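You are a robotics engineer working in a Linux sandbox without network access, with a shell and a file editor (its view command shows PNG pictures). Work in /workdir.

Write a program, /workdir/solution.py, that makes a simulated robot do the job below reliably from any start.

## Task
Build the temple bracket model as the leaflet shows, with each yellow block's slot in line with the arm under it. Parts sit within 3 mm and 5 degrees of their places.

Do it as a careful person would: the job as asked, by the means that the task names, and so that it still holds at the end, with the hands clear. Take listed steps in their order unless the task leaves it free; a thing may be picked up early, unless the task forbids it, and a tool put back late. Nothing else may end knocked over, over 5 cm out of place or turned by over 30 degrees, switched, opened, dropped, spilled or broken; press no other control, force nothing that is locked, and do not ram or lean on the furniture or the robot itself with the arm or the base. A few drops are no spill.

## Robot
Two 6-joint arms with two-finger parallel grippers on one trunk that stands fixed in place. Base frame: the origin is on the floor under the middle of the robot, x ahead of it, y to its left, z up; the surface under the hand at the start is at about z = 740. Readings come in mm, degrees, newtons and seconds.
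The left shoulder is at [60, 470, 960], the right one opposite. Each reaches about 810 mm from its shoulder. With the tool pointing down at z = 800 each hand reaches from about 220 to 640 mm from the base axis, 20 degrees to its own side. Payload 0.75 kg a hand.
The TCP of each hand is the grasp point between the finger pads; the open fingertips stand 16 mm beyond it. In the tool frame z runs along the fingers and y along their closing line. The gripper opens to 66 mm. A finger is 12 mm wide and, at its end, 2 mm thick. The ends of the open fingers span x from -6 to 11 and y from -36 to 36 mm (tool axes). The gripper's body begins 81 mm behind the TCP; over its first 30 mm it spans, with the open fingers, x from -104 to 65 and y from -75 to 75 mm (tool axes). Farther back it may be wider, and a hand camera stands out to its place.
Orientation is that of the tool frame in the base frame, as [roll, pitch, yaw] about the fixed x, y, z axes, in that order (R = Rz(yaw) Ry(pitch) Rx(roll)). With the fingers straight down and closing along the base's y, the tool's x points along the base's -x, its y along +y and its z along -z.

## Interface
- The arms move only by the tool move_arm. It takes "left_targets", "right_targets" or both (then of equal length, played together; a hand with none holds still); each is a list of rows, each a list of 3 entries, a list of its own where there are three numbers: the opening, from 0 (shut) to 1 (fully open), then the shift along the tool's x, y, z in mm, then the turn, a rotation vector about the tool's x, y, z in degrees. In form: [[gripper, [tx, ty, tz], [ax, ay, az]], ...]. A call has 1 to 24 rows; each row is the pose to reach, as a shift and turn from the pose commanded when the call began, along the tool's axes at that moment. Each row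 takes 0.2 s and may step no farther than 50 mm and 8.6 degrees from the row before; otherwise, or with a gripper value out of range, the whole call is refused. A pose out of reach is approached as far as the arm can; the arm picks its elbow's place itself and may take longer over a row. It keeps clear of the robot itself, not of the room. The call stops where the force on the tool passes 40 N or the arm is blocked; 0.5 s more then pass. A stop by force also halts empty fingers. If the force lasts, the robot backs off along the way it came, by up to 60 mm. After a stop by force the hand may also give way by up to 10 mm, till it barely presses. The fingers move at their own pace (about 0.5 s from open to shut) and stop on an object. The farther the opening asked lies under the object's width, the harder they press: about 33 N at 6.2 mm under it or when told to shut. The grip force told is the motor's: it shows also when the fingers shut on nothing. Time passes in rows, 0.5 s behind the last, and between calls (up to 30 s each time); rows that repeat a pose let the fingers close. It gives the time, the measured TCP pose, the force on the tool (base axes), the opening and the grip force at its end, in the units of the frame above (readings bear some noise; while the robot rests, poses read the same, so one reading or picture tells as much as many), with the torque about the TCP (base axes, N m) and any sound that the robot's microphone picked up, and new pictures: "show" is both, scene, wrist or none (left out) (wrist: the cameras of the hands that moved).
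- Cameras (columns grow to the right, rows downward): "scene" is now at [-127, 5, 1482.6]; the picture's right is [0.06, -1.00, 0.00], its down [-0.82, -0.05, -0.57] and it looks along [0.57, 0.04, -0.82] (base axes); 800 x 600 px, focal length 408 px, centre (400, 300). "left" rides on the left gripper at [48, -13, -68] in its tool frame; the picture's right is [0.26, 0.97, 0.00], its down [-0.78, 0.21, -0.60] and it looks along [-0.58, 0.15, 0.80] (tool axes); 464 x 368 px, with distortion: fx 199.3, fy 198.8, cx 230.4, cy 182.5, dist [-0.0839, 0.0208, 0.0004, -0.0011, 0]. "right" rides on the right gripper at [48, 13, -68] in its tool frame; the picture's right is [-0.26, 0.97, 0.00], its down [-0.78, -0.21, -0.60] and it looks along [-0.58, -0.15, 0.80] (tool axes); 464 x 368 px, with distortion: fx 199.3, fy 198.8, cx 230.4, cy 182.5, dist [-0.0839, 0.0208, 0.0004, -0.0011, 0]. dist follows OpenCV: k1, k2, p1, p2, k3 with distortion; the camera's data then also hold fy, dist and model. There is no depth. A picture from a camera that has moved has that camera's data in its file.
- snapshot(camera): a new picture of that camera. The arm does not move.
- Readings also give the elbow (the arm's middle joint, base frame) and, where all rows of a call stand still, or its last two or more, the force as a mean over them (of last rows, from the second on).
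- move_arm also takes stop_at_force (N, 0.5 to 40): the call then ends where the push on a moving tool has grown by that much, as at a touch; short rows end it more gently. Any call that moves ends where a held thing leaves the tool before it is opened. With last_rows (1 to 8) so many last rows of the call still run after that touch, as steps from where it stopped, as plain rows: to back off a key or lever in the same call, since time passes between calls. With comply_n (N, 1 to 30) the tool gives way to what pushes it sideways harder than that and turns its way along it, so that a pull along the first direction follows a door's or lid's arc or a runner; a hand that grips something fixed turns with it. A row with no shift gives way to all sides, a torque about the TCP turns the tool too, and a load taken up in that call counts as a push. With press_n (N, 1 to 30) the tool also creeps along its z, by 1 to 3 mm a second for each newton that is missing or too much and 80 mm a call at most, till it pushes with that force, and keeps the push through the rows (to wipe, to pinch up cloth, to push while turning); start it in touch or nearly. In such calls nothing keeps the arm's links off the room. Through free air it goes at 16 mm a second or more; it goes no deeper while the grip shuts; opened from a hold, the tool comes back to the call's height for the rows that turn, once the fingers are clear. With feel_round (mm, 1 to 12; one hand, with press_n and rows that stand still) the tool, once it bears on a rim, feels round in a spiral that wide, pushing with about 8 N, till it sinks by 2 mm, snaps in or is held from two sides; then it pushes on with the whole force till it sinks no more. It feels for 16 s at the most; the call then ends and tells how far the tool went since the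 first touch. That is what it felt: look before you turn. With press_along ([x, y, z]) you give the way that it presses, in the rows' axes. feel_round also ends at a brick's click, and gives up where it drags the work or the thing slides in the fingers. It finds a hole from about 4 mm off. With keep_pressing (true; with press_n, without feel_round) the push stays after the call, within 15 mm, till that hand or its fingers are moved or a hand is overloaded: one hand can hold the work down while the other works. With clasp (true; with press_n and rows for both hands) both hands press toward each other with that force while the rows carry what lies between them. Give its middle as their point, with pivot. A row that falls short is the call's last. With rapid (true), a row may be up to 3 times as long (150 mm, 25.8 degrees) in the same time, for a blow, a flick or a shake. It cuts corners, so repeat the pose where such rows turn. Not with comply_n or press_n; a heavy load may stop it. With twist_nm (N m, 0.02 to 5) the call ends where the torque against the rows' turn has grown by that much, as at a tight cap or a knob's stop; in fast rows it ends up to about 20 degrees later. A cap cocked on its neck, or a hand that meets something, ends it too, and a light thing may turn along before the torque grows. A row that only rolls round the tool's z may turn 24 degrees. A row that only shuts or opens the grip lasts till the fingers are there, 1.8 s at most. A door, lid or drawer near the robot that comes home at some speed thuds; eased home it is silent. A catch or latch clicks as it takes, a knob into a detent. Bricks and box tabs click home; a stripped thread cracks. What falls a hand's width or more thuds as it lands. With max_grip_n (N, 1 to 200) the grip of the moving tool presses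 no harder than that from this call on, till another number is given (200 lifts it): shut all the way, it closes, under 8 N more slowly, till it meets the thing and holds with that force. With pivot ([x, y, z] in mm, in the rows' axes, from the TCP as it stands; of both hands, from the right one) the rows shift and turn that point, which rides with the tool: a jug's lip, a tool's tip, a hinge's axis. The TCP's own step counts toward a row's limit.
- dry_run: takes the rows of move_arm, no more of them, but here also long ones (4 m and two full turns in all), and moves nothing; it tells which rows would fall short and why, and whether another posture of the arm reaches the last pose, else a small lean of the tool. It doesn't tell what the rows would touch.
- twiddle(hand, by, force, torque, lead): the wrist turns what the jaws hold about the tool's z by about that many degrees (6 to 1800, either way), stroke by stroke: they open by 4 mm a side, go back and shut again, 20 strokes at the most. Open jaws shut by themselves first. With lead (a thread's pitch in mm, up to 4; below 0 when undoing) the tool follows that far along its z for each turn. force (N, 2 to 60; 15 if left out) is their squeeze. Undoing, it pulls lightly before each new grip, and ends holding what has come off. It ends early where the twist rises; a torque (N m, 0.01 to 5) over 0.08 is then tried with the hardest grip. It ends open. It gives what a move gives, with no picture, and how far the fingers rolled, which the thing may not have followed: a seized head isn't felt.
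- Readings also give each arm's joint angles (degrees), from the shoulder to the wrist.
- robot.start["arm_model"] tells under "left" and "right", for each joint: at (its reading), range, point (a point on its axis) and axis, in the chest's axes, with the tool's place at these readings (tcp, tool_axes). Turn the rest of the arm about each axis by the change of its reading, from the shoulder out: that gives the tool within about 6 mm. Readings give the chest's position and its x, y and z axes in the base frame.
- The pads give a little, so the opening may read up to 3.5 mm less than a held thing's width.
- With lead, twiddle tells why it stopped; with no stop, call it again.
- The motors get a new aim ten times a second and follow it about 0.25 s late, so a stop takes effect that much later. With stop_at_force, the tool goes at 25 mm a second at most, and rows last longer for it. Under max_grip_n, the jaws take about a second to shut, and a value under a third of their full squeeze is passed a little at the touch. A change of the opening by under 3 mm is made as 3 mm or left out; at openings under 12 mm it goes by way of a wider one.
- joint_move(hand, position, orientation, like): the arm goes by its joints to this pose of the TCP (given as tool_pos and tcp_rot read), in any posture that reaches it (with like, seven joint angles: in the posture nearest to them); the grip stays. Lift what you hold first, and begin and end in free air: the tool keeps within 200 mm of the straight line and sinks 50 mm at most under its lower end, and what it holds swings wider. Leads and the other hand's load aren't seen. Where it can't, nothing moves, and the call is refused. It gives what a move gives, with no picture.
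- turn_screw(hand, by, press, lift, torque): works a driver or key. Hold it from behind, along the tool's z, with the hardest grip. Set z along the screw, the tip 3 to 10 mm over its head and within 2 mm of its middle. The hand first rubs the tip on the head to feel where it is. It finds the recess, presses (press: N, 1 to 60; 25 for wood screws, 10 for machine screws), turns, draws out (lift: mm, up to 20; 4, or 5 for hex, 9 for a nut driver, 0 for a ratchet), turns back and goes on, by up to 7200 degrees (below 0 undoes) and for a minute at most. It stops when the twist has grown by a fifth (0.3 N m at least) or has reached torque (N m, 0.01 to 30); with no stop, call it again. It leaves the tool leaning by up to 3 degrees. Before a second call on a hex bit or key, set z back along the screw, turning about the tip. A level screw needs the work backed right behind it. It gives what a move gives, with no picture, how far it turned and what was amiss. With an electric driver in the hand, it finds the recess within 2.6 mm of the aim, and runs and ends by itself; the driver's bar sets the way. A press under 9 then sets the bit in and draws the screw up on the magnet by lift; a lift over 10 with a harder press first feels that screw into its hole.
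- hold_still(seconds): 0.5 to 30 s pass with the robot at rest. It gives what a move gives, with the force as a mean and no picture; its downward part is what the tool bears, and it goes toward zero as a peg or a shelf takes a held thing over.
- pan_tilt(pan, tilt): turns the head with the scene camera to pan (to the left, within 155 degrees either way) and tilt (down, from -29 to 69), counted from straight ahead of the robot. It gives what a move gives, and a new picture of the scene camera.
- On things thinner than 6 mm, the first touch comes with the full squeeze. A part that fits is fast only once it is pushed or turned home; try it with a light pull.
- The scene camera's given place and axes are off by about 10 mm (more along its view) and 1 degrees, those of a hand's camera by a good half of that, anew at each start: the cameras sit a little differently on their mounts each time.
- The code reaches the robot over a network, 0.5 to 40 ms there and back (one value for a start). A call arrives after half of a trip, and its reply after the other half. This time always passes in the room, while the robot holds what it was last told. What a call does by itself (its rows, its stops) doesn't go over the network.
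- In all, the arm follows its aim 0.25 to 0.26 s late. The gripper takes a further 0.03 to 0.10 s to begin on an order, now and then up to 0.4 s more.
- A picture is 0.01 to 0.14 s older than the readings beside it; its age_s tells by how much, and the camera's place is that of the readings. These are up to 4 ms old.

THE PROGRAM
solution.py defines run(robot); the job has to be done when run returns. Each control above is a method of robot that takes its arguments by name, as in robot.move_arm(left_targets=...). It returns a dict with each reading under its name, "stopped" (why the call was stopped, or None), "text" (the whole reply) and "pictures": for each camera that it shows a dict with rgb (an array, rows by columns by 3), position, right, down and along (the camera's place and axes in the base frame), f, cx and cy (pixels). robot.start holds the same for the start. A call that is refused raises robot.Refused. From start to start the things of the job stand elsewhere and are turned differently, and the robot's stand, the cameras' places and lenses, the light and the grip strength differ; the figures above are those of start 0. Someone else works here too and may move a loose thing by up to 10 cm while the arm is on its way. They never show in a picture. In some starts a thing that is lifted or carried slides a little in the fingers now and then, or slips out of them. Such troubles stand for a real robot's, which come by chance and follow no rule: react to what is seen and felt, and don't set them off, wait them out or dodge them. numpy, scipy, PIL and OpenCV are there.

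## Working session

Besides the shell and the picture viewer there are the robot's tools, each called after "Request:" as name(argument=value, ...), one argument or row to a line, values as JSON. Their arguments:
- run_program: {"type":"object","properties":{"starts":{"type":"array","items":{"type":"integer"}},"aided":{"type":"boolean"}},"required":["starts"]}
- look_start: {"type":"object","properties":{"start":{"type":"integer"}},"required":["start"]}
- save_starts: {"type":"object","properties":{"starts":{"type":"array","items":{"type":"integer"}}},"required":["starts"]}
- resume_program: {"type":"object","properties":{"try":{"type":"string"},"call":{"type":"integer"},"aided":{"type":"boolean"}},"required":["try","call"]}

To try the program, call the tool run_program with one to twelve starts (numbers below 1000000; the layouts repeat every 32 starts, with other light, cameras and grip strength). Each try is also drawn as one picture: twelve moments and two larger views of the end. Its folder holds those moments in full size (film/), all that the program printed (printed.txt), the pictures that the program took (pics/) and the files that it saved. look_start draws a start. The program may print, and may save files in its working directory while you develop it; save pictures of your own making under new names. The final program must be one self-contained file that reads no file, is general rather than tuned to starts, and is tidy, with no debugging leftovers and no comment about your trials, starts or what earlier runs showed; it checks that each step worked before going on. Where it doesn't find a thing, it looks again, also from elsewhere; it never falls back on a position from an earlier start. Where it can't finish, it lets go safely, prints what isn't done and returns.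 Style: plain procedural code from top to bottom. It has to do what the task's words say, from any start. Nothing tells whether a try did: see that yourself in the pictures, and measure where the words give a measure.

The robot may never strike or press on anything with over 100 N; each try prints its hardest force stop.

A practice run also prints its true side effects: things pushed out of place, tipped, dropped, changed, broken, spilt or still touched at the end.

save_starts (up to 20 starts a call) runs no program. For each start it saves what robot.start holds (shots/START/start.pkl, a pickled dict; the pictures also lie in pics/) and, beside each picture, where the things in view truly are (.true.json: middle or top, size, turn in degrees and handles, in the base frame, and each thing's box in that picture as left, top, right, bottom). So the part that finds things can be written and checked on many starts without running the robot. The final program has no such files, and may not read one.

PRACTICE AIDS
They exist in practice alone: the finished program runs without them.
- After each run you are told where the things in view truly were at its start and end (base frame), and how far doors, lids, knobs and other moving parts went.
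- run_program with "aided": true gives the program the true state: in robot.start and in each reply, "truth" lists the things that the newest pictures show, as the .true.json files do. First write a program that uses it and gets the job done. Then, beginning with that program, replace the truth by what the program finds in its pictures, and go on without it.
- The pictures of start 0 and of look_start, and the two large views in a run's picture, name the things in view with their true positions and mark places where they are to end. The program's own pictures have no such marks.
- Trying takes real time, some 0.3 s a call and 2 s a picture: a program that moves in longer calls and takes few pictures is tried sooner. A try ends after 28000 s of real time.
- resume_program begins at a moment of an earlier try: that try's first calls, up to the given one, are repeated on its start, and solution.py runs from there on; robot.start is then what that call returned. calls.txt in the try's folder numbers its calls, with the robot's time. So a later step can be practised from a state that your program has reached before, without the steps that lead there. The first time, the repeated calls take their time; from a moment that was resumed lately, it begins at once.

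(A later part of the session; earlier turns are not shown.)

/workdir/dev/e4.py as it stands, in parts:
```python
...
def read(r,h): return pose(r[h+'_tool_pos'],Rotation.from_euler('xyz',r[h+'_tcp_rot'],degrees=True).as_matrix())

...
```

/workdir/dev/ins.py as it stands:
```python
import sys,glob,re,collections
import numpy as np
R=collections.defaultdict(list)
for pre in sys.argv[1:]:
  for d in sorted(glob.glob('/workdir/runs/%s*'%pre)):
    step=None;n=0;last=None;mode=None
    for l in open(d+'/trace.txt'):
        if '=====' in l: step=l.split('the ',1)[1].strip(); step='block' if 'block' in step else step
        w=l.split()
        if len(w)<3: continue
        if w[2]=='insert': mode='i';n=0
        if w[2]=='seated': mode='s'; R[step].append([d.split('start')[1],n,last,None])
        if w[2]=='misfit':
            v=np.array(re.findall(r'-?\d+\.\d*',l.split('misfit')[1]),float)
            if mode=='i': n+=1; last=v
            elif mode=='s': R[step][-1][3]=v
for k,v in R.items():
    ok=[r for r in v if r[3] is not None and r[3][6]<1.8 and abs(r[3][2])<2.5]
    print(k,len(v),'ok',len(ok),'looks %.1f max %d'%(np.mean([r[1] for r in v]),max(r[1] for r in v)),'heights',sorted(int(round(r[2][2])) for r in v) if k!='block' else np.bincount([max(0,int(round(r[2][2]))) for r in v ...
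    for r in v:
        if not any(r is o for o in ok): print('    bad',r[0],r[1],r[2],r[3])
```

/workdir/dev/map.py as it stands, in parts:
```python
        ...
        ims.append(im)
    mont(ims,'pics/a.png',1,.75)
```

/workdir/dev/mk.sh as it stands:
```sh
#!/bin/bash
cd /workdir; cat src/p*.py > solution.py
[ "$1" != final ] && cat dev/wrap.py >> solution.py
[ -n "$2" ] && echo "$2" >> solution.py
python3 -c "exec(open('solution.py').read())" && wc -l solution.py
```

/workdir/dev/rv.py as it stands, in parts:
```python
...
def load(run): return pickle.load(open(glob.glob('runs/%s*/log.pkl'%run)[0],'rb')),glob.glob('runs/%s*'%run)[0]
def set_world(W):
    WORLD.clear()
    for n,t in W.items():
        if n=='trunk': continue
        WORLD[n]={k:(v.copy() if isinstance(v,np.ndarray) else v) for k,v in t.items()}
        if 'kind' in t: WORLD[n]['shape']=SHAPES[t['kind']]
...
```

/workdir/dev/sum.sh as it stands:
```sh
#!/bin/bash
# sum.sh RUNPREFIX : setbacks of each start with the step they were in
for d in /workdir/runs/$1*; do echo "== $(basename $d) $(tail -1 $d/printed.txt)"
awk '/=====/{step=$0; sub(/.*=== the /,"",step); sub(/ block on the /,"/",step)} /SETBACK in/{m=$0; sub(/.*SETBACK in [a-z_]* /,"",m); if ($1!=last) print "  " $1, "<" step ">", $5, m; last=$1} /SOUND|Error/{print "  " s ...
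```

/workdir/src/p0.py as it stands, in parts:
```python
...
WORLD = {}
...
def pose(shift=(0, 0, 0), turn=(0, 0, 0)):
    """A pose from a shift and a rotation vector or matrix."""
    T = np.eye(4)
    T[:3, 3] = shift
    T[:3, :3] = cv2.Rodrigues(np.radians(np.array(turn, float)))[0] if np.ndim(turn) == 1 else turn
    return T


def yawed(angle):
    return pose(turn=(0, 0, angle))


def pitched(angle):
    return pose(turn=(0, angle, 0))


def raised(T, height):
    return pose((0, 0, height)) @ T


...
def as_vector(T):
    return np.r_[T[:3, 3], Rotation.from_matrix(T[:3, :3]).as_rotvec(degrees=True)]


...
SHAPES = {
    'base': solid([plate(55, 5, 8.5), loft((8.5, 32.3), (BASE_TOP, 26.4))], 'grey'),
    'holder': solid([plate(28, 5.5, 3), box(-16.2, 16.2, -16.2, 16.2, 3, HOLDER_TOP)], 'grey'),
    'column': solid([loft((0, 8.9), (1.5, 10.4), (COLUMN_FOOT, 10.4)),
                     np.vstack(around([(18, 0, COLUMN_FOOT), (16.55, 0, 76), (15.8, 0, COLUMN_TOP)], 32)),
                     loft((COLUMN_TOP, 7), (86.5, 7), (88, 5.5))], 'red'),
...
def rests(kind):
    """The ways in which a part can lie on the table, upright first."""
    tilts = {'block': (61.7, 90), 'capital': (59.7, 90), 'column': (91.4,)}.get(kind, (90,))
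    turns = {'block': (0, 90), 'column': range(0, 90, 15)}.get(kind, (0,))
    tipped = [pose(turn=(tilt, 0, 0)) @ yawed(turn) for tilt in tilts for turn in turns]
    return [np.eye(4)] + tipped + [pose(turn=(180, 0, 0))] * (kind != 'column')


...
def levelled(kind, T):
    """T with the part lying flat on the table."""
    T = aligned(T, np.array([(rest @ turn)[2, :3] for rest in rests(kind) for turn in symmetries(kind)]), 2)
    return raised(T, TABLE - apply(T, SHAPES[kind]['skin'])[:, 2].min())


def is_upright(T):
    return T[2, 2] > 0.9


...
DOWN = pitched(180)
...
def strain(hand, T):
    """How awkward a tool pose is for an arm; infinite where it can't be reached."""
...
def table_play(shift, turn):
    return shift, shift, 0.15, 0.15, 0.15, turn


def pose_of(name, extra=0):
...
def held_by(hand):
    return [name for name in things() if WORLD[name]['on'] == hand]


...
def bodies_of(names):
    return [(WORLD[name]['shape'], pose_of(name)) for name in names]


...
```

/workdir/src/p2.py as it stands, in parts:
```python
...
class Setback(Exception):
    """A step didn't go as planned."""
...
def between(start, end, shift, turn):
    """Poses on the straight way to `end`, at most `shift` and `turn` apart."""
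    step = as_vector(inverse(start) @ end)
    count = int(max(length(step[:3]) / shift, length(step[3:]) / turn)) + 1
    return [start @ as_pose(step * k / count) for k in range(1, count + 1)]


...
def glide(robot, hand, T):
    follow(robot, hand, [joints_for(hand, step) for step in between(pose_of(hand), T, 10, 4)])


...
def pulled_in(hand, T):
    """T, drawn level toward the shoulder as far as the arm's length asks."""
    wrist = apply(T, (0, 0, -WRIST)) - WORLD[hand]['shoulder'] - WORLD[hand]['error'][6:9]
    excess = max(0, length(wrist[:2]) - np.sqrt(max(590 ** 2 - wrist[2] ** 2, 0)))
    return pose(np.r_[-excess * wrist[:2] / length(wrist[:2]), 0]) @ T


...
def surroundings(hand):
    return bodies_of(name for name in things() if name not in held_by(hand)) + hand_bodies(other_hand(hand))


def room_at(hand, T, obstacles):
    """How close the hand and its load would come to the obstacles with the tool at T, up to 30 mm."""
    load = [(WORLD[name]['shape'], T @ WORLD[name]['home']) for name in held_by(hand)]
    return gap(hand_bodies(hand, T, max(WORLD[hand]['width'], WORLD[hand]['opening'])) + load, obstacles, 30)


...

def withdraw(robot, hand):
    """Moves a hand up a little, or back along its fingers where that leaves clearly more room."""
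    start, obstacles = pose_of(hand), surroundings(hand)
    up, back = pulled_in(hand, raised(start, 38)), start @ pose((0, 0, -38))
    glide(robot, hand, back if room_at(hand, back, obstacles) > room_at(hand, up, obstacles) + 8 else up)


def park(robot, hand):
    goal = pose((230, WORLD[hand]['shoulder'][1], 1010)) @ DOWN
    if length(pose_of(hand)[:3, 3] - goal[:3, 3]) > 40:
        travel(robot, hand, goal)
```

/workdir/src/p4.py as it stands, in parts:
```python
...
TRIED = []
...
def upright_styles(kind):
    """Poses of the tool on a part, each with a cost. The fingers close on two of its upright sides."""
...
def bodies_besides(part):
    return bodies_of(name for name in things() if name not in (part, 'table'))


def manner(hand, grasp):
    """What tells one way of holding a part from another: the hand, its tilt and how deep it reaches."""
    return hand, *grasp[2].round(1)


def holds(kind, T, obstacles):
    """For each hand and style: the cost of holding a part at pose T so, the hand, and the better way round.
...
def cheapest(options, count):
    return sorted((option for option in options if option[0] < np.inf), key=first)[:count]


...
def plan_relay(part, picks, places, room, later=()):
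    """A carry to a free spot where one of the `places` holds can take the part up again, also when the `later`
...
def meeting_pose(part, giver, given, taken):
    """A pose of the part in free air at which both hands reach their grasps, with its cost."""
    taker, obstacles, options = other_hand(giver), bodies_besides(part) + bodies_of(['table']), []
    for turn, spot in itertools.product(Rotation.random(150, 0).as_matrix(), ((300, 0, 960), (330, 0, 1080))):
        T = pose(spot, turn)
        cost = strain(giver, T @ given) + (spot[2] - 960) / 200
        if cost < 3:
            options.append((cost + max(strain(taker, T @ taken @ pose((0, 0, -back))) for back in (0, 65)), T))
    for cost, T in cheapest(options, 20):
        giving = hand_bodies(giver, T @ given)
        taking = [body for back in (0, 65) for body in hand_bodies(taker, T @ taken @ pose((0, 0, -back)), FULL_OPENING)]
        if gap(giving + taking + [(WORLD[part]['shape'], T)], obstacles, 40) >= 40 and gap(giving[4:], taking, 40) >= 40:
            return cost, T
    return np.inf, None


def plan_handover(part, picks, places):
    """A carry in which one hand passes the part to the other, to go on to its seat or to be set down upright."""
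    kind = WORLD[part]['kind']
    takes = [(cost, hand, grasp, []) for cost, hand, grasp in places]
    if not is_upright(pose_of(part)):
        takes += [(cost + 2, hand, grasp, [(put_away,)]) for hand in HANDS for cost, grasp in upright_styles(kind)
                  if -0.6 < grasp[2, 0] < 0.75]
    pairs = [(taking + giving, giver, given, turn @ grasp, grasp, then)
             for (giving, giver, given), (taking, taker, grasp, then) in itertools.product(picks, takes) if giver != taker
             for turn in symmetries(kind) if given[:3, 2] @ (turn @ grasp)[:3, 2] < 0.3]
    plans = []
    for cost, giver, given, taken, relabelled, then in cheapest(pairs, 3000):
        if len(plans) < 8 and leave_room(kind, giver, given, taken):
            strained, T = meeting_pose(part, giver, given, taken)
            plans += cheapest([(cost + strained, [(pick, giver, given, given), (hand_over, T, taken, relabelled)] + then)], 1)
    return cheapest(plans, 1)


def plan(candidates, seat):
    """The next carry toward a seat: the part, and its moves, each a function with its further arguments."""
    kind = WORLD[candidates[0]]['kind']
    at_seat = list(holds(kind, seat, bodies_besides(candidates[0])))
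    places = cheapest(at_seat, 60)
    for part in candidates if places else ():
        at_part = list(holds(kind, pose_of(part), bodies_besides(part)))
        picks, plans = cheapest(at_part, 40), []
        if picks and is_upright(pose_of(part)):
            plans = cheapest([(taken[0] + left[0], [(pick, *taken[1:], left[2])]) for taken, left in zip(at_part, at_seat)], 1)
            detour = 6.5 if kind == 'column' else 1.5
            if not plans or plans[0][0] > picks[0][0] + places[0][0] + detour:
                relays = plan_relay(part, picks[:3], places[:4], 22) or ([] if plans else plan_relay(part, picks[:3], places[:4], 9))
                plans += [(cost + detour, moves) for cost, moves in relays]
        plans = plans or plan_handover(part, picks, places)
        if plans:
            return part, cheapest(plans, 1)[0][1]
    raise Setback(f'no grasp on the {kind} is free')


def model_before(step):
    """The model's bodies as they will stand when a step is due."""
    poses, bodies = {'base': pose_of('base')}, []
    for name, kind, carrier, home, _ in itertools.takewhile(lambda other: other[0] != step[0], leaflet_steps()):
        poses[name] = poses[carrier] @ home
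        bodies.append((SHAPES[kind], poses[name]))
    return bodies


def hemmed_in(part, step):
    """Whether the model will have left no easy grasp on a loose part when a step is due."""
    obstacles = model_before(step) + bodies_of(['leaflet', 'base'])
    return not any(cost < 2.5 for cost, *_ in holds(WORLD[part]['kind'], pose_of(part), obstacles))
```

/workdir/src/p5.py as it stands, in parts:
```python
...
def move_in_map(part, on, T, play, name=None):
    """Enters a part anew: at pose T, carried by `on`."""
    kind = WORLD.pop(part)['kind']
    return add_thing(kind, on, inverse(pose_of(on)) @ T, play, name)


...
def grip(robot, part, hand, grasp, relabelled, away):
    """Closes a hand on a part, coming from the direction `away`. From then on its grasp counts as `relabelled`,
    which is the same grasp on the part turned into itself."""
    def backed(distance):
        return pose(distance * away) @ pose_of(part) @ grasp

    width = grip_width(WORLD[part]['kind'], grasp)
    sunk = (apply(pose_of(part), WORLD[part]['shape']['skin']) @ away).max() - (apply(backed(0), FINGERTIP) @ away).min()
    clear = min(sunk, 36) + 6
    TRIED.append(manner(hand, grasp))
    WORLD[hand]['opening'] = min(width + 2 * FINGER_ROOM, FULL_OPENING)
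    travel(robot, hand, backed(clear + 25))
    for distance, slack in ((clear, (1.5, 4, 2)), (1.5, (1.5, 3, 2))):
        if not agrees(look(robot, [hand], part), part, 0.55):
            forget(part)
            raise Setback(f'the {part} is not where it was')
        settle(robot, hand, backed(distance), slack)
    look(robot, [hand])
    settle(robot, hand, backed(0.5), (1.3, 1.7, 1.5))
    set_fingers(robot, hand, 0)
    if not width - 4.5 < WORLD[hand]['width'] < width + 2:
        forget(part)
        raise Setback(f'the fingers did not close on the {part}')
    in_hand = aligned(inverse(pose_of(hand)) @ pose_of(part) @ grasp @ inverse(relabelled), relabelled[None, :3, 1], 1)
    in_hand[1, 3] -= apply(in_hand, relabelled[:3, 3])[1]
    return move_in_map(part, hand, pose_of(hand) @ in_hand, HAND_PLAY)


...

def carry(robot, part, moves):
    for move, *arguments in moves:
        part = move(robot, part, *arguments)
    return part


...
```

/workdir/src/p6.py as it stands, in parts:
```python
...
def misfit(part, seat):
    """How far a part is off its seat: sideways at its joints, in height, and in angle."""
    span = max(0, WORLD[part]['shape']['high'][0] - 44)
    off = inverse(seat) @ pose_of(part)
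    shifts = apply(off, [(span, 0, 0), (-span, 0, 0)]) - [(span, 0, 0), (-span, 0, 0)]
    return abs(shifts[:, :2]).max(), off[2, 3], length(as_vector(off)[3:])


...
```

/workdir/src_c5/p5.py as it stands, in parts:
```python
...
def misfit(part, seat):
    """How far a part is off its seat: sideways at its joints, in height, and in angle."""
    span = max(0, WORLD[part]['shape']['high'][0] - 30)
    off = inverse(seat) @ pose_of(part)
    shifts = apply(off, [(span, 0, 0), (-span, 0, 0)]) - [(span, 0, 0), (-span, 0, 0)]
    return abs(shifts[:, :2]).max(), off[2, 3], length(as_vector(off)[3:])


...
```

```bash
cd /workdir && cat > dev/ed.py <<'E'
def edit(f,*pairs):
    f='/workdir/'+f; s=open(f).read()
    for a,b in pairs:
        assert s.count(a)==1,(f,s.count(a),a)
        s=s.replace(a,b)
    open(f,'w').write(s)
def cut(f,a,b=None):
    s=open('/workdir/'+f).read(); i=s.index(a); return s[i:s.index(b,i) if b else None]
E
python3 - <<'E'
from dev.ed import *
edit('src/p5.py',("    TRIED.append(manner(hand, grasp))\n",""),
("""    for move, *arguments in moves:
        part = move(robot, part, *arguments)
    return part
""","""    \"\"\"Makes the moves. Their hold counts as tried in vain till the part has safely arrived.\"\"\"
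    TRIED.append(manner(*moves[0][1:3]))
    for move, *arguments in moves:
        part = move(robot, part, *arguments)
    if WORLD[part]['on'] is None:
        TRIED.pop()
    return part
"""))
edit('src/p6.py',("                    carry(robot, part, moves)\n                    TRIED.clear()\n","                    carry(robot, part, moves)\n"),
("['high'][0] - 44)","['high'][0] - 30)"))
edit('src/p2.py',(cut('src/p2.py','def withdraw','def park'),'''def withdraw(robot, hand):
    """Moves a hand up a little, or back along its fingers where that leaves clearly more room."""
    start, obstacles = pose_of(hand), surroundings(hand)
    up, back = pulled_in(hand, raised(start, 38)), start @ pose((0, 0, -38))
    room = [np.mean([room_at(hand, T, obstacles) for T in between(start, end, 8, 5)]) for end in (up, back)]
    glide(robot, hand, back if room[1] > room[0] + 3 and not held_by(hand) else up)


'''))
edit('src/p4.py',("""    for turn, spot in itertools.product(Rotation.random(150, 0).as_matrix(), ((300, 0, 960), (330, 0, 1080))):
        T = pose(spot, turn)
        cost = strain(giver, T @ given) + (spot[2] - 960) / 200
""","""    for spot, heading, tilt, roll in itertools.product(((310, 0, 960), (330, 0, 1080)), range(-120, 121, 30),
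                                                       range(0, 101, 25), range(0, 360, 30)):
        T = pose(spot, (0, 0, heading)) @ pitched(-tilt) @ DOWN @ yawed(roll) @ pose(turn=given[:3, :3].T)
        cost = strain(giver, T @ given) + (spot[2] - 960) / 200
"""))
E
cat > dev/y1.py <<'E'
from rv import *
def show(moves): return [(m[0].__name__,)+tuple(a if isinstance(a,str) else (a[:3,3].round().tolist(),a[:3,2].round(1).tolist(),a[:3,0].round(1).tolist()) for a in m[1:3]) for m in moves]
if __name__=='__main__':
  for run in sys.argv[1:]:
    L,d=load(run); l=[l for l in L if l[0]=='plan'][-1]; set_world(l[2]); part=l[3][0]; seat=l[4]; kind=WORLD[part]['kind']
    t=time.time()
    try: print(run,show(plan(l[3],seat)[1]))
    except Setback as e: print(e)
    print('%.1fs'%(time.time()-t)); t=time.time()
    places=cheapest(holds(kind,seat,bodies_besides(part)),60); picks=cheapest(holds(kind,pose_of(part),bodies_besides(part)),40)
    print([(round(c,1),h[0],round(G[2,0],1)) for c,h,G in picks],[(round(c,1),h[0],round(G[2,0],1)) for c,h,G in places])
    for c,m in plan_handover(part,picks,places): print(c,show(m))
    print('%.1fs'%(time.time()-t))
E
python3 dev/y1.py 021_start4 021_start9 | sed 's/np.float64//g'
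```

```text
021_start4 [('pick', 'right', ([0.0, 1.0, 26.0], [-0.0, -0.3, -0.9], [0.0, 0.9, -0.3])), ('set_down', ([441.0, 47.0, 740.0], [0.0, 0.0, 1.0], [1.0, 0.0, 0.0]))]
2.9s
[((0.0), 'r', (-0.2)), ((0.0), 'r', (-0.0)), ((0.0), 'r', (-0.3)), ((0.1), 'r', (-0.5)), ((0.1), 'r', (0.3)), ((0.2), 'r', (-0.6)), ((0.3), 'r', (0.5)), ((0.7), 'r', (-0.7))] [((0.0), 'l', (-0.3)), ((0.1), 'l', (-0.5)), ((0.2), 'l', (-0.6)), ((0.2), 'l', (0.3)), ((0.2), 'l', (-0.7)), ((0.3), 'l', (0.5)), ((0.4), 'l', (-0.8)), ((0.5), 'l', (-0.2)), ((0.6), 'l', (-0.9)), ((0.6), 'l', (0.7)), ((0.9), 'l', (-0.9)), ((1.1), 'l', (0.9))]
0.2s
021_start9 [('pick', 'right', ([0.0, 1.0, 25.0], [0.0, 0.2, -1.0], [-0.0, -1.0, -0.2])), ('set_down', ([382.0, -40.0, 740.0], [0.0, 0.0, 1.0], [0.9, 0.5, 0.0]))]
2.1s
[((0.0), 'r', (-0.2)), ((0.0), 'r', (-0.0)), ((0.0), 'r', (-0.3)), ((0.1), 'r', (0.3)), ((0.3), 'r', (0.5)), ((0.4), 'r', (-0.5)), ((0.7), 'r', (-0.6)), ((1.4), 'r', (-0.7))] [((0.0), 'l', (-0.3)), ((0.1), 'l', (-0.5)), ((0.2), 'l', (0.3)), ((0.2), 'l', (-0.6)), ((0.2), 'l', (-0.7)), ((0.3), 'l', (0.5)), ((0.3), 'l', (-0.2)), ((0.4), 'l', (-0.8)), ((0.6), 'l', (-0.9)), ((0.6), 'l', (0.7)), ((0.8), 'l', (-0.9)), ((1.1), 'l', (0.9)), ((1.6), 'r', (-0.9)), ((1.6), 'r', (-0.9)), ((2.0), 'r', (0.9))]
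0.2s
```

```bash
cd /workdir && cat > dev/y2.py <<'E'
from y1 import *
L,d=load('021_start8'); PL=[l for l in L if l[0]=='plan']
rng=np.random.default_rng(1)
for kind in sys.argv[1:]:
    l=[l for l in PL if l[2][l[3][0]]['kind']==kind][0]
    for k,rest in enumerate(rests(kind)):
      for trial in range(2):
        set_world(l[2]); part=l[3][0]; seat=l[4]
        T=levelled(kind,pose(pose_of(part)[:3,3],(0,0,rng.uniform(0,360) if SHAPES[kind]['radius']<55 else 90+180*trial))@rest)
        part=move_in_map(part,None,T,table_play(3,5))
        t=time.time()
        places=cheapest(holds(kind,seat,bodies_besides(part)),60); picks=cheapest(holds(kind,pose_of(part),bodies_besides(part)),40)
        r=plan_handover(part,picks,places)
        print(kind,T[2,:3].round(1),len(picks),'%.1fs'%(time.time()-t),*[('%.1f'%c,m[0][1][0],'tilts %d %d'%(np.degrees(np.arcsin((T@m[0][2])[2,0])),np.degrees(np.arcsin(m[1][2][2,0]))),'apart %d'%np.degrees(np.arccos(m[0][2][:3,2]@m[1][2][:3,2])),m[1][1][:3,3],len(m)) for c,m in r])
E
python3 dev/y2.py block capital "long green" "short blue" column
```

```text
block [0. 0. 1.] 6 0.2s
block [0. 0. 1.] 10 0.2s
block [0.  0.9 0.5] 1 0.1s
block [0.  0.9 0.5] 5 0.1s
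block [0.9 0.  0.5] 0 0.1s
block [0.9 0.  0.5] 4 2.5s ('4.2', 'r', 'tilts -45 -10', 'apart 106', array([310.,   0., 960.]), 3)
block [0. 1. 0.] 0 0.1s
block [0. 1. 0.] 3 2.4s ('2.8', 'r', 'tilts -29 -10', 'apart 119', array([310.,   0., 960.]), 3)
block [1. 0. 0.] 4 2.4s ('2.9', 'r', 'tilts 29 -52', 'apart 107', array([310.,   0., 960.]), 2)
block [1. 0. 0.] 6 2.4s ('3.3', 'r', 'tilts -15 -10', 'apart 104', array([310.,   0., 960.]), 3)
block [ 0.  0. -1.] 6 2.4s ('2.8', 'r', 'tilts 0 -52', 'apart 128', array([310.,   0., 960.]), 2)
block [ 0.  0. -1.] 4 2.4s ('2.6', 'r', 'tilts 14 -20', 'apart 155', array([310.,   0., 960.]), 3)
capital [0. 0. 1.] 9 0.2s
capital [0. 0. 1.] 9 0.2s
capital [0.  0.9 0.5] 4 0.1s
capital [0.  0.9 0.5] 12 2.5s ('1.7', 'r', 'tilts -45 -38', 'apart 101', array([310.,   0., 960.]), 2)
capital [0. 1. 0.] 12 2.5s ('0.4', 'r', 'tilts -15 -45', 'apart 100', array([310.,   0., 960.]), 2)
capital [0. 1. 0.] 11 2.5s ('0.7', 'r', 'tilts -15 -45', 'apart 100', array([310.,   0., 960.]), 2)
capital [ 0.  0. -1.] 21 2.4s ('0.5', 'r', 'tilts 0 -45', 'apart 135', array([310.,   0., 960.]), 2)
capital [ 0.  0. -1.] 15 2.4s ('0.5', 'r', 'tilts -15 -45', 'apart 133', array([310.,   0., 960.]), 2)
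long green [0. 0. 1.] 40 2.6s ('1.3', 'l', 'tilts -38 44', 'apart 83', array([310.,   0., 960.]), 2)
long green [0. 0. 1.] 40 2.6s ('1.3', 'l', 'tilts -38 44', 'apart 83', array([310.,   0., 960.]), 2)
long green [0. 1. 0.] 40 4.4s ('0.4', 'l', 'tilts -15 -20', 'apart 95', array([310.,   0., 960.]), 2)
long green [0. 1. 0.] 40 4.3s ('0.4', 'l', 'tilts -15 -20', 'apart 95', array([310.,   0., 960.]), 2)
long green [ 0.  0. -1.] 40 6.4s ('1.0', 'l', 'tilts -15 -10', 'apart 155', array([310.,   0., 960.]), 2)
long green [ 0.  0. -1.] 40 6.3s ('1.0', 'l', 'tilts -15 -10', 'apart 155', array([310.,   0., 960.]), 2)
short blue [0. 0. 1.] 40 1.9s ('1.5', 'l', 'tilts -30 44', 'apart 74', array([310.,   0., 960.]), 2)
short blue [0. 0. 1.] 40 2.7s ('1.5', 'l', 'tilts -30 44', 'apart 74', array([310.,   0., 960.]), 2)
short blue [0. 1. 0.] 37 3.1s ('0.6', 'l', 'tilts -30 -10', 'apart 94', array([310.,   0., 960.]), 2)
short blue [0. 1. 0.] 35 3.1s ('0.7', 'r', 'tilts 0 -38', 'apart 90', array([310.,   0., 960.]), 2)
short blue [ 0.  0. -1.] 40 3.0s ('0.8', 'l', 'tilts -30 -20', 'apart 130', array([310.,   0., 960.]), 2)
short blue [ 0.  0. -1.] 40 3.1s ('0.9', 'r', 'tilts -15 -38', 'apart 126', array([310.,   0., 960.]), 2)
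column [0. 0. 1.] 13 0.2s
column [0. 0. 1.] 11 0.2s
column [ 0.  1. -0.] 1 0.1s
column [ 0.  1. -0.] 0 0.1s
column [ 0.3  1.  -0. ] 12 2.4s ('0.4', 'r', 'tilts -15 -45', 'apart 112', array([310.,   0., 960.]), 2)
column [ 0.3  1.  -0. ] 0 0.1s
column [ 0.5  0.9 -0. ] 10 2.4s ('0.5', 'r', 'tilts 0 -38', 'apart 109', array([310.,   0., 960.]), 2)
column [ 0.5  0.9 -0. ] 8 2.5s ('0.5', 'r', 'tilts 0 -38', 'apart 109', array([310.,   0., 960.]), 2)
column [ 0.7  0.7 -0. ] 11 2.4s ('0.6', 'r', 'tilts 14 -45', 'apart 132', array([310.,   0., 960.]), 2)
column [ 0.7  0.7 -0. ] 9 2.4s ('0.6', 'r', 'tilts 14 -45', 'apart 132', array([310.,   0., 960.]), 2)
column [ 0.9  0.5 -0. ] 3 1.5s ('2.8', 'r', 'tilts 0 -38', 'apart 109', array([310.,   0., 960.]), 2)
column [ 0.9  0.5 -0. ] 12 2.4s ('0.5', 'r', 'tilts 0 -38', 'apart 109', array([310.,   0., 960.]), 2)
column [ 1.   0.3 -0. ] 12 2.4s ('0.4', 'r', 'tilts -15 -45', 'apart 91', array([310.,   0., 960.]), 2)
column [ 1.   0.3 -0. ] 11 2.4s ('0.6', 'r', 'tilts -15 -45', 'apart 91', array([310.,   0., 960.]), 2)
```

```bash
cd /workdir && python3 - <<'E'
from dev.ed import *
f='src/p4.py'
edit(f,
("""def plan_handover(""","""def can_set_down(grasp):
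    \"\"\"Whether a part that is held so can be set upright on the table.\"\"\"
    return abs(grasp[2, 1]) < 0.2 and grasp[2, 2] < 0 and -0.72 < grasp[2, 0] < 0.52


def plan_handover("""),
("""        takes += [(cost + 2, hand, grasp, [(put_away,)]) for hand in HANDS for cost, grasp in upright_styles(kind)
                  if -0.6 < grasp[2, 0] < 0.75]
""","""        takes += [(cost + 2, hand, grasp, [(put_away,)])
                  for hand in HANDS for cost, grasp in upright_styles(kind) if can_set_down(grasp)]
"""),
(cut(f,'def plan(candidates','def model_before'),'''def plan(candidates, seat):
    """The next carry toward a seat: the part, and its moves, each a function with its further arguments.

    The part goes there directly, by way of a spot on the table, or from hand to hand. Failing all that, it is
    put somewhere else.
    """
    kind, last_resort = WORLD[candidates[0]]['kind'], []
    at_seat = list(holds(kind, seat, bodies_besides(candidates[0])))
    places = cheapest(at_seat, 60)
    for part in candidates if places else ():
        at_part = list(holds(kind, pose_of(part), bodies_besides(part)))
        picks = cheapest(at_part, 40)
        if not picks:
            continue
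        if is_upright(pose_of(part)):
            plans = cheapest([(taken[0] + left[0], [(pick, *taken[1:], left[2])]) for taken, left in zip(at_part, at_seat)], 1)
            detour = 6.5 if kind == 'column' else 1.5
            if not plans or plans[0][0] > picks[0][0] + places[0][0] + detour:
                plans += [(cost + detour, moves) for cost, moves in plan_relay(part, picks[:3], places[:4], 22)]
            plans = plans or plan_relay(part, picks[:3], places[:4], 9)
        else:
            plans = [(cost, [(pick, hand, grasp, grasp), (put_away,)]) for cost, hand, grasp in picks if can_set_down(grasp)]
        plans = plans or plan_handover(part, picks, places)
        if plans:
            return part, cheapest(plans, 1)[0][1]
        _, hand, grasp = picks[0]
        last_resort.append((part, [(pick, hand, grasp, grasp), (put_away,)]))
    if not last_resort:
        raise Setback(f'no grasp on the {kind} is free')
    return last_resort[0]


'''))
E
dev/mk.sh
```

```text
1807 solution.py
```

Request:
run_program(
  starts=[3,4,5,9],
  aided=true,
)

```text
start 3: the program ran to its end; ended at 1262 s after 1016 calls; force stops 0; side effects: none; picture: runs/022_start3/film.png
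truly, at the start (base frame, mm): red column middle [370.0, -95.0, 789.0], turned -90.0 degrees; capital block middle [371.0, -190.0, 754.0], turned -78.0 degrees; short blue arm middle [431.0, 167.0, 753.0], turned -89.0 degrees; short green arm middle [340.0, 313.0, 753.0], turned -99.0 degrees; bearing block middle [385.0, -35.0, 749.0], turned -85.0 degrees; bearing block middle [434.0, -120.0, 749.0], turned -77.0 degrees; bearing block middle [457.0, -231.0, 749.0], turned -101.0 degrees; bearing block middle [409.0, -262.0, 749.0], turned -77.0 degrees; middle blue arm middle [399.0, 346.0, 753.0], turned -97.0 degrees; middle green arm middle [447.0, 358.0, 753.0], turned -87.0 degrees; bearing block middle [628.0, -60.0, 749.0], turned -91.0 degrees; bearing block middle [484.0, -147.0, 749.0], turned -94.0 degrees; bearing block middle [636.0, -149.0, 749.0], turned -115.0 degrees; bearing block middle [570.0, -327.0, 749.0], turned -97.0 degrees; long blue arm middle [493.0, 294.0, 753.0], turned -93.0 degrees; long green arm middle [559.0, 317.0, 753.0], turned -98.0 degrees
truly, at the end (base frame, mm): red column middle [520.0, 80.0, 795.0], turned 0.0 degrees; capital block middle [520.0, 80.0, 842.0], turned -90.0 degrees; short blue arm middle [521.0, 80.0, 858.0], turned -90.0 degrees; bearing block middle [521.0, 40.0, 874.0], turned -90.0 degrees; bearing block middle [521.0, 152.0, 904.0], turned 90.0 degrees; bearing block middle [448.0, 80.0, 904.0], turned -180.0 degrees; middle blue arm middle [521.0, 80.0, 888.0], turned -90.0 degrees; bearing block middle [628.0, -60.0, 749.0], turned -91.0 degrees; bearing block middle [592.0, 80.0, 904.0], turned -180.0 degrees; bearing block middle [520.0, -23.0, 934.0], turned -89.0 degrees; long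 blue arm middle [521.0, 81.0, 918.0], turned -90.0 degrees; long green arm middle [520.0, 80.0, 918.0], turned 0.0 degrees; bearing block middle [521.0, 120.0, 874.0], turned 90.0 degrees; bearing block middle [521.0, 8.0, 904.0], turned -90.0 degrees; bearing block middle [698.0, -130.0, 749.0], turned -94.0 degrees; bearing block middle [624.0, 80.0, 934.0], turned -1.0 degrees
no grasp on the block is free; looking again
no grasp on the block is free; looking again
no grasp on the block is free; looking again
no grasp on the block is free; looking again
no grasp on the block is free; looking again
no grasp on the block is free; looking again
no grasp on the block is free; looking again
no grasp on the block is free; looking again
no grasp on the block is free; looking again
no grasp on the block is free; looking again
placed 18 calls 1016 cpu 166

start 4: the program ran to its end; ended at 1485 s after 1123 calls; force stops 0; side effects: none; picture: runs/022_start4/film.png
truly, at the start (base frame, mm): red column middle [370.0, -95.0, 789.0], turned -90.0 degrees; capital block middle [398.0, -217.0, 754.0], turned -118.0 degrees; short blue arm middle [378.0, 28.0, 753.0], turned -78.0 degrees; short green arm middle [345.0, 312.0, 753.0], turned -94.0 degrees; bearing block middle [551.0, -20.0, 749.0], turned -126.0 degrees; bearing block middle [438.0, -76.0, 749.0], turned -122.0 degrees; bearing block middle [454.0, -146.0, 749.0], turned -88.0 degrees; bearing block middle [389.0, -308.0, 749.0], turned -101.0 degrees; middle blue arm middle [397.0, 313.0, 753.0], turned -94.0 degrees; middle green arm middle [444.0, 322.0, 753.0], turned -86.0 degrees; bearing block middle [539.0, -105.0, 749.0], turned -89.0 degrees; bearing block middle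 [633.0, -58.0, 749.0], turned -72.0 degrees; bearing block middle [533.0, -185.0, 749.0], turned -57.0 degrees; bearing block middle [476.0, -266.0, 749.0], turned -60.0 degrees; long blue arm middle [503.0, 350.0, 753.0], turned -90.0 degrees; long green arm middle [538.0, 396.0, 753.0], turned -89.0 degrees
truly, at the end (base frame, mm): red column middle [520.0, 80.0, 795.0], turned 0.0 degrees; capital block middle [521.0, 80.0, 842.0], turned 0.0 degrees; short blue arm middle [521.0, 80.0, 858.0], turned -90.0 degrees; bearing block middle [521.0, 120.0, 874.0], turned 90.0 degrees; bearing block middle [521.0, 8.0, 904.0], turned -90.0 degrees; bearing block middle [419.0, 81.0, 934.0], turned -179.0 degrees; middle blue arm middle [521.0, 80.0, 888.0], turned -90.0 degrees; middle green arm middle [521.0, 80.0, 888.0], turned 0.0 degrees; bearing block middle [481.0, 80.0, 874.0], turned 0.0 degrees; bearing block middle [593.0, 80.0, 904.0], turned 180.0 degrees; bearing block middle [449.0, 80.0, 904.0], turned 0.0 degrees; bearing block middle [522.0, 184.0, 934.0], turned 90.0 degrees; long blue arm middle [522.0, 80.0, 918.0], turned 90.0 degrees; long green arm middle [522.0, 80.0, 918.0], turned 180.0 degrees; bearing block middle [521.0, 40.0, 874.0], turned -90.0 degrees; bearing block middle [522.0, 152.0, 904.0], turned -90.0 degrees
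the block 2 is not where it was; looking again
placed 20 calls 1123 cpu 184

start 5: the program ran to its end; ended at 1030 s after 758 calls; force stops 0; side effects: none; picture: runs/022_start5/film.png
truly, at the start (base frame, mm): red column middle [320.0, -145.0, 789.0], turned -90.0 degrees; capital block middle [350.0, -224.0, 754.0], turned -102.0 degrees; short blue arm middle [302.0, 41.0, 753.0], turned -98.0 degrees; short green arm middle [260.0, 243.0, 753.0], turned -90.0 degrees; bearing block middle [367.0, -15.0, 749.0], turned -102.0 degrees; bearing block middle [435.0, -101.0, 749.0], turned -53.0 degrees; bearing block middle [422.0, -238.0, 749.0], turned -81.0 degrees; bearing block middle [362.0, -301.0, 749.0], turned -92.0 degrees; middle blue arm middle [339.0, 283.0, 753.0], turned -92.0 degrees; middle green arm middle [393.0, 186.0, 753.0], turned -96.0 degrees; bearing block middle [552.0, -90.0, 749.0], turned -122.0 degrees; bearing block middle [440.0, -152.0, 749.0], turned -85.0 degrees; bearing block middle [590.0, -244.0, 749.0], turned -69.0 degrees; bearing block middle [472.0, -359.0, 749.0], turned -101.0 degrees; long blue arm middle [443.0, 297.0, 753.0], turned -95.0 degrees; long green arm middle [512.0, 340.0, 753.0], turned -103.0 degrees
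truly, at the end (base frame, mm): red column middle [470.0, 30.0, 795.0], turned 0.0 degrees; capital block middle [471.0, 30.0, 842.0], turned 0.0 degrees; short blue arm middle [471.0, 29.0, 858.0], turned -90.0 degrees; bearing block middle [431.0, 29.0, 874.0], turned -180.0 degrees; bearing block middle [471.0, 100.0, 904.0], turned 90.0 degrees; bearing block middle [362.0, -301.0, 749.0], turned -92.0 degrees; middle blue arm middle [471.0, 28.0, 888.0], turned -90.0 degrees; bearing block middle [471.0, -10.0, 874.0], turned -90.0 degrees; bearing block middle [471.0, 69.0, 874.0], turned 90.0 degrees; bearing block middle [400.0, 28.0, 904.0], turned -180.0 degrees; bearing block middle [472.0, -359.0, 749.0], turned -101.0 degrees; long blue arm middle [472.0, 29.0, 918.0], turned -90.0 degrees; long green arm middle [472.0, 28.0, 918.0], turned -180.0 degrees; bearing block middle [472.0, -44.0, 904.0], turned -90.0 degrees; bearing block middle [543.0, 29.0, 904.0], turned 1.0 degrees; bearing block middle [657.0, -270.0, 749.0], turned -94.0 degrees
the block 2 is not where it was; looking again
no grasp on the block is free; looking again
no grasp on the block is free; looking again
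no grasp on the block is free; looking again
no grasp on the block is free; looking again
no grasp on the block is free; looking again
no grasp on the block is free; looking again
no grasp on the block is free; looking again
no grasp on the block is free; looking again
no grasp on the block is free; looking again
placed 16 calls 758 cpu 116

start 9: the program ran to its end; ended at 1317 s after 980 calls; force stops 0; side effects: none; picture: runs/022_start9/film.png
truly, at the start (base frame, mm): red column middle [370.0, -95.0, 789.0], turned -90.0 degrees; capital block middle [392.0, -188.0, 754.0], turned -76.0 degrees; short blue arm middle [374.0, 143.0, 753.0], turned -83.0 degrees; short green arm middle [345.0, 330.0, 753.0], turned -79.0 degrees; bearing block middle [348.0, 8.0, 749.0], turned -62.0 degrees; bearing block middle [467.0, -85.0, 749.0], turned -119.0 degrees; bearing block middle [463.0, -137.0, 749.0], turned -80.0 degrees; bearing block middle [432.0, -276.0, 749.0], turned -84.0 degrees; middle blue arm middle [396.0, 324.0, 753.0], turned -88.0 degrees; middle green arm middle [443.0, 277.0, 753.0], turned -93.0 degrees; bearing block middle [609.0, -41.0, 749.0], turned -55.0 degrees; bearing block middle [532.0, -67.0, 749.0], turned -59.0 degrees; bearing block middle [508.0, -220.0, 749.0], turned -59.0 degrees; bearing block middle [520.0, -284.0, 749.0], turned -104.0 degrees; long blue arm middle [492.0, 331.0, 753.0], turned -91.0 degrees; long green arm middle [550.0, 325.0, 753.0], turned -94.0 degrees
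truly, at the end (base frame, mm): red column middle [520.0, 80.0, 795.0], turned 1.0 degrees; capital block middle [520.0, 80.0, 842.0], turned 0.0 degrees; short blue arm middle [520.0, 80.0, 858.0], turned -89.0 degrees; short green arm middle [520.0, 80.0, 858.0], turned 1.0 degrees; bearing block middle [592.0, 81.0, 904.0], turned 0.0 degrees; bearing block middle [521.0, 9.0, 904.0], turned -90.0 degrees; bearing block middle [520.0, -23.0, 934.0], turned -89.0 degrees; middle blue arm middle [520.0, 80.0, 888.0], turned -90.0 degrees; middle green arm middle [520.0, 80.0, 888.0], turned 0.0 degrees; bearing block middle [521.0, 40.0, 874.0], turned -90.0 degrees; bearing block middle [520.0, 120.0, 874.0], turned -90.0 degrees; bearing block middle [448.0, 80.0, 904.0], turned -180.0 degrees; bearing block middle [624.0, 81.0, 934.0], turned 180.0 degrees; long blue arm middle [520.0, 81.0, 918.0], turned -90.0 degrees; long green arm middle [520.0, 81.0, 918.0], turned -180.0 degrees; bearing block middle [560.0, 81.0, 874.0], turned -179.0 degrees
the middle blue 1 has slipped out of the fingers; looking again
no grasp on the block is free; looking again
no grasp on the block is free; looking again
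no grasp on the block is free; looking again
no grasp on the block is free; looking again
no grasp on the block is free; looking again
no grasp on the block is free; looking again
no grasp on the block is free; looking again
no grasp on the block is free; looking again
no grasp on the block is free; looking again
placed 19 calls 980 cpu 163
```

```bash
cd /workdir && python3 dev/ins.py 022; dev/sum.sh 022 3; cat dev/x1.py; sed -i 's/rotate//' dev/mont.py; cat dev/mont.py; python3 dev/map.py 022_start3 022_start5 022_start9
```

```text
column 4 ok 4 looks 7.5 max 11 heights [0, 1, 2, 14]
capital 4 ok 4 looks 6.0 max 7 heights [0, 2, 2, 9]
short blue 4 ok 4 looks 6.2 max 7 heights [0, 1, 1, 2]
short green 4 ok 4 looks 7.0 max 9 heights [0, 0, 1, 2]
block 41 ok 41 looks 6.6 max 16 heights [11, 9, 16, 2, 1, 1, 1]
middle blue 4 ok 4 looks 8.5 max 12 heights [0, 0, 0, 0]
middle green 4 ok 4 looks 12.8 max 29 heights [0, 1, 1, 1]
long blue 4 ok 4 looks 8.2 max 13 heights [1, 1, 1, 3]
long green 4 ok 4 looks 10.2 max 13 heights [0, 1, 2, 2]
== 022_start3 placed 18 calls 1016 cpu 166
  [1005 <left/long blue> build_step no grasp on the block is free
  [1008 <left/long blue> build_step no grasp on the block is free
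  [1009 <left/long blue> build_step no grasp on the block is free
== 022_start4 placed 20 calls 1123 cpu 184
  [316 <left/short blue> pick the block 2 is not where it was
== 022_start5 placed 16 calls 758 cpu 116
  [200 <far/short green> pick the block 2 is not where it was
  [745 <far/long green> build_step no grasp on the block is free
  [751 <far/long green> build_step no grasp on the block is free
== 022_start9 placed 19 calls 980 cpu 163
  [452 <middle blue> travel the middle blue 1 has slipped out of the fingers
  [970 <near/long green> build_step no grasp on the block is free
  [973 <near/long green> build_step no grasp on the block is free
from rv import *
L,d=load(sys.argv[1])
l=[l for l in L if l[0]=='plan' and l[1]>=int(sys.argv[2])][0]
set_world(l[2]); c,seat=l[3],l[4]
print(c,[as_vector(pose_of(n))[[0,1,5]] for n in c],'seat',as_vector(seat), 'leaflet',as_vector(pose_of('leaflet')))
for lab,T in (('seat',seat),('part',pose_of(c[0]))):
    r=all_holds(c[0],T); print(lab,' '.join('%s%d:%.1f'%(x[1][0],i%(len(r)//2),x[0]) for i,x in enumerate(r) if x[0]<np.inf)[:400])
import sys
from PIL import Image, ImageDraw
def mont(files,out,cols=3,scale=1.0,rot=True,crop=None):
    ims=[]
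    for f in files:
        im=Image.open(f).convert('RGB') if isinstance(f,str) else Image.fromarray(f)
        if crop: im=im.crop(crop)
        if rot: im=im.(180)
        im=im.resize((int(im.width*scale),int(im.height*scale)),Image.BICUBIC)
        if isinstance(f,str): ImageDraw.Draw(im).text((2,2),f.split('/')[-1],fill=(0,255,255))
        ims.append(im)
    w=max(i.width for i in ims);h=max(i.height for i in ims)
    W=Image.new('RGB',(w*cols,h*((len(ims)+cols-1)//cols)))
    for i,im in enumerate(ims): W.paste(im,((i%cols)*w,(i//cols)*h))
    W.save(out)
if __name__=='__main__':
    mont(sys.argv[5:],sys.argv[1],int(sys.argv[2]),float(sys.argv[3]),int(sys.argv[4]))Traceback (most recent call last):
  File "/workdir/dev/map.py", line 1, in <module>
    from rv import *
  File "/workdir/dev/rv.py", line 2, in <module>
    from h import *
  File "/workdir/dev/h.py", line 7, in <module>
    from m2 import pics
  File "/workdir/dev/m2.py", line 2, in <module>
    from mont import mont
  File "/workdir/dev/mont.py", line 8
    if rot: im=im.(180)
                  ^
SyntaxError: invalid syntax
```

View /workdir/pics/a.png

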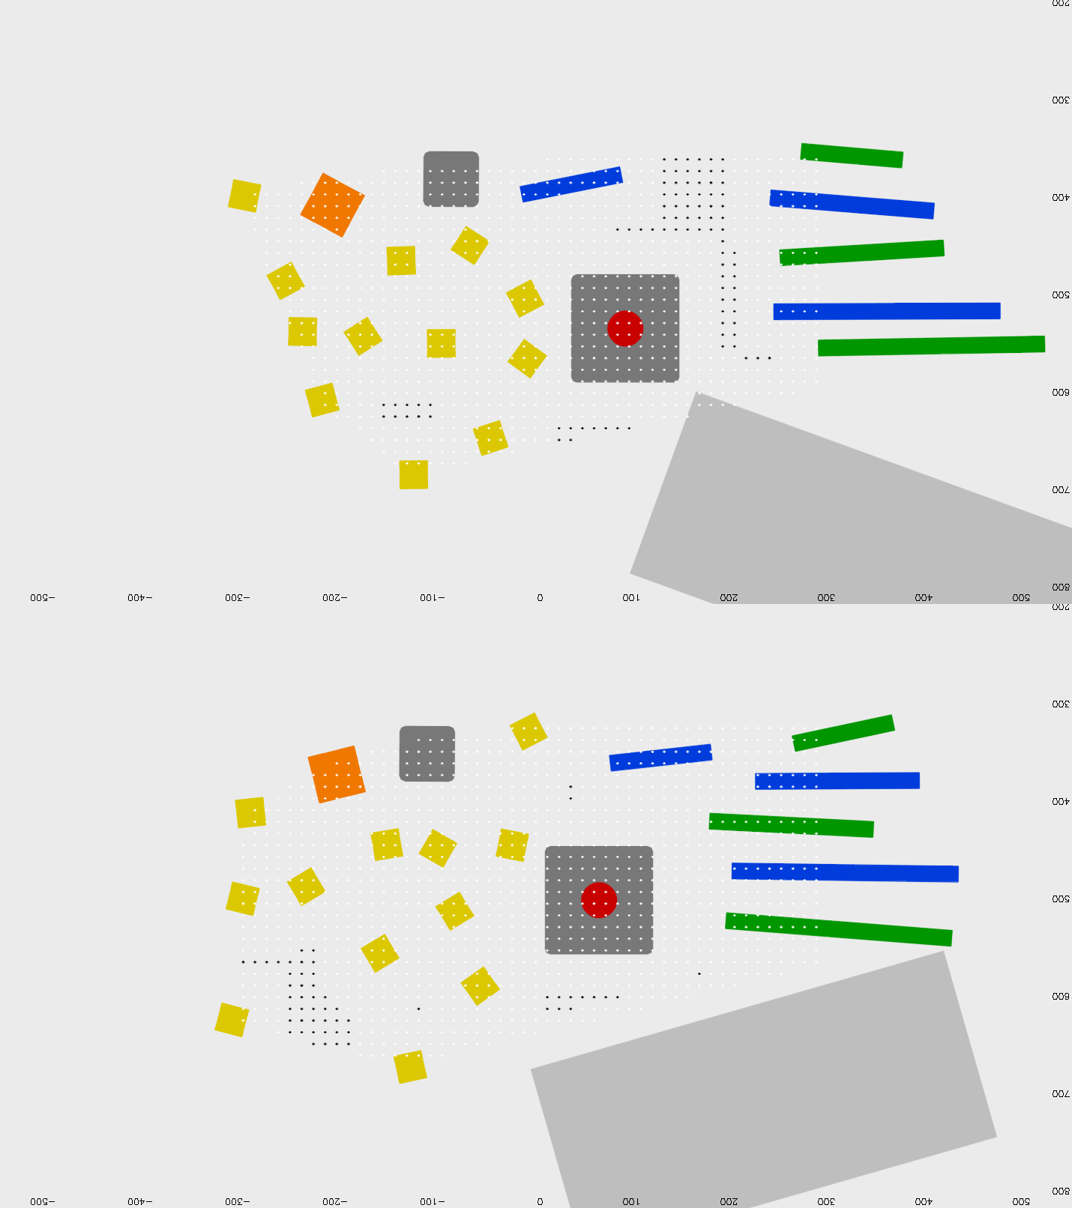

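```bash
cd /workdir && sed -i 's/im=im.(180)/im=im.rotate(180)/' dev/mont.py && sed -i "s/mont(ims,'pics\/a.png',1,.75)/mont(ims,'pics\/a.png',2,.55,False)/" dev/map.py && python3 dev/map.py 022_start3 022_start5 022_start9; cat > dev/x1.py <<'E'
from rv import *
L,d=load(sys.argv[1])
l=[l for l in L if l[0]=='plan' and l[1]>=int(sys.argv[2])][0]
set_world(l[2]); c,seat=l[3],l[4]; kind=WORLD[c[0]]['kind']
print('seat',as_vector(seat), 'leaflet',as_vector(pose_of('leaflet')),'errors',WORLD['left']['error'][6:9],WORLD['right']['error'][6:9])
for lab,T in [('seat',seat)]+[(n,pose_of(n)) for n in c]:
    r=list(holds(kind,T,bodies_besides(lab))); print(lab,as_vector(T)[[0,1,5]],' '.join('%s%d:%.1f'%(x[1][0],i%(len(r)//2),x[0]) for i,x in enumerate(r) if x[0]<np.inf)[:400])
    r=list(holds(kind,T,bodies_of(['base']))); print('    free',' '.join('%s%d:%.1f'%(x[1][0],i%(len(r)//2),x[0]) for i,x in enumerate(r) if x[0]<np.inf)[:400])
E
python3 dev/x1.py 022_start3 1005; python3 dev/x1.py 022_start5 745; python3 dev/x1.py 022_start9 970
```

```text
seat [511.64 184.61 924.28  -0.11   0.37  89.54] leaflet [654.69 367.34 740.     0.     0.    16.  ] errors [-7.81  5.19  2.55] [-28.72   1.2    1.27]
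seat [511.64 184.61  89.54] l0:0.6 l1:0.3 l2:0.1 l3:0.2 l4:0.0 l5:0.0 l6:0.1 l7:0.2 l8:0.2 l9:0.4 l10:2.0 l11:1.7 l12:1.6 l13:1.6 l14:1.3 l15:1.4 l16:1.4 l17:1.5 l18:1.6 l19:1.7
    free l0:0.6 l1:0.3 l2:0.1 l3:0.2 l4:0.0 l5:0.0 l6:0.1 l7:0.2 l8:0.2 l9:0.4 l10:1.0 l11:0.7 l12:0.7 l13:0.7 l14:0.4 l15:0.4 l16:0.5 l17:0.6 l18:0.6 l19:0.8
block 3 [618.02 -61.53  88.3 ] 
    free 
block 4 [ 687.36 -131.34   85.28] 
    free 
seat [582.4   31.27 925.73  -0.01  -0.29   0.09] leaflet [684.05 172.47 740.     0.     0.    14.  ] errors [2.37 2.85 0.  ] [0.16 1.3  1.26]
seat [582.4   31.27   0.09] 
    free l0:1.3 l9:0.6
block 3 [ 520.05 -289.12   80.84] r1:0.3 r2:0.1 r3:0.0 r4:0.0 r5:0.0 r6:0.1 r7:0.3 r11:1.5 r12:0.5 r13:0.4 r14:0.4 r15:0.5 r16:0.7 r17:0.8 r18:1.1 r19:2.4
    free r1:0.3 r2:0.1 r3:0.0 r4:0.0 r5:0.0 r6:0.1 r7:0.2 r8:0.4 r9:1.4 r11:0.9 r12:0.5 r13:0.4 r14:0.4 r15:0.5 r16:0.7 r17:0.8 r18:1.1 r19:2.4
block 9 [ 663.4  -268.28   86.2 ] r11:1.5 r12:1.5 r15:0.4 r16:0.5 r17:0.7 r18:1.1 r19:2.1
    free r11:0.9 r12:1.5 r15:0.4 r16:0.5 r17:0.7 r18:1.1 r19:2.1
block 12 [ 370.69 -305.32   89.23] r1:0.3 r2:0.1 r3:0.0 r4:0.0 r5:0.0 r6:0.1 r7:0.4 r8:0.7 r9:1.6 r11:1.3 r12:0.5 r13:0.4 r14:0.6 r15:1.0 r16:1.1 r17:1.6
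    free r1:0.3 r2:0.1 r3:0.0 r4:0.0 r5:0.0 r6:0.1 r7:0.4 r8:0.7 r9:1.6 r11:0.7 r12:0.5 r13:0.4 r14:0.6 r15:1.0 r16:1.1 r17:1.6
block 11 [ 479.11 -357.58   79.06] r1:0.3 r2:0.1 r3:0.0 r4:0.0 r5:0.0 r6:0.1 r7:0.2 r8:0.5 r9:1.5 r11:0.7 r12:0.5 r13:0.4 r14:0.4 r15:0.7 r16:1.1 r17:1.3 r18:2.5
    free r1:0.3 r2:0.1 r3:0.0 r4:0.0 r5:0.0 r6:0.1 r7:0.2 r8:0.5 r9:1.3 r11:0.7 r12:0.5 r13:0.4 r14:0.4 r15:0.7 r16:1.0 r17:1.1 r18:1.7 r19:3.0
seat [400.12  64.39 924.61  -0.09  -0.12   0.35] leaflet [625.17 209.08 740.     0.     0.    16.  ] errors [-11.86 -13.07   0.83] [-15.35 -16.92   0.32]
seat [400.12  64.39   0.35] l0:0.6 l1:0.3 l2:0.1 l3:0.0 l4:0.0 l5:0.0 l6:0.1 l7:0.2 l8:0.2 l9:0.4 l10:2.2 l11:1.7 l12:1.5 l13:1.4 l14:1.3 l15:1.4 l16:1.4 l17:1.5 l18:1.6 l19:2.0 r10:2.1 r17:1.6 r18:1.6 r19:1.9
    free l0:0.6 l1:0.3 l2:0.1 l3:0.0 l4:0.0 l5:0.0 l6:0.1 l7:0.2 l8:0.2 l9:0.4 l10:1.0 l11:0.7 l12:0.5 l13:0.4 l14:0.4 l15:0.4 l16:0.5 l17:0.6 l18:0.6 l19:0.8 r10:1.0 r17:0.7 r18:0.6 r19:0.8
block 10 [ 675.33 -129.29  100.25] 
    free 
```

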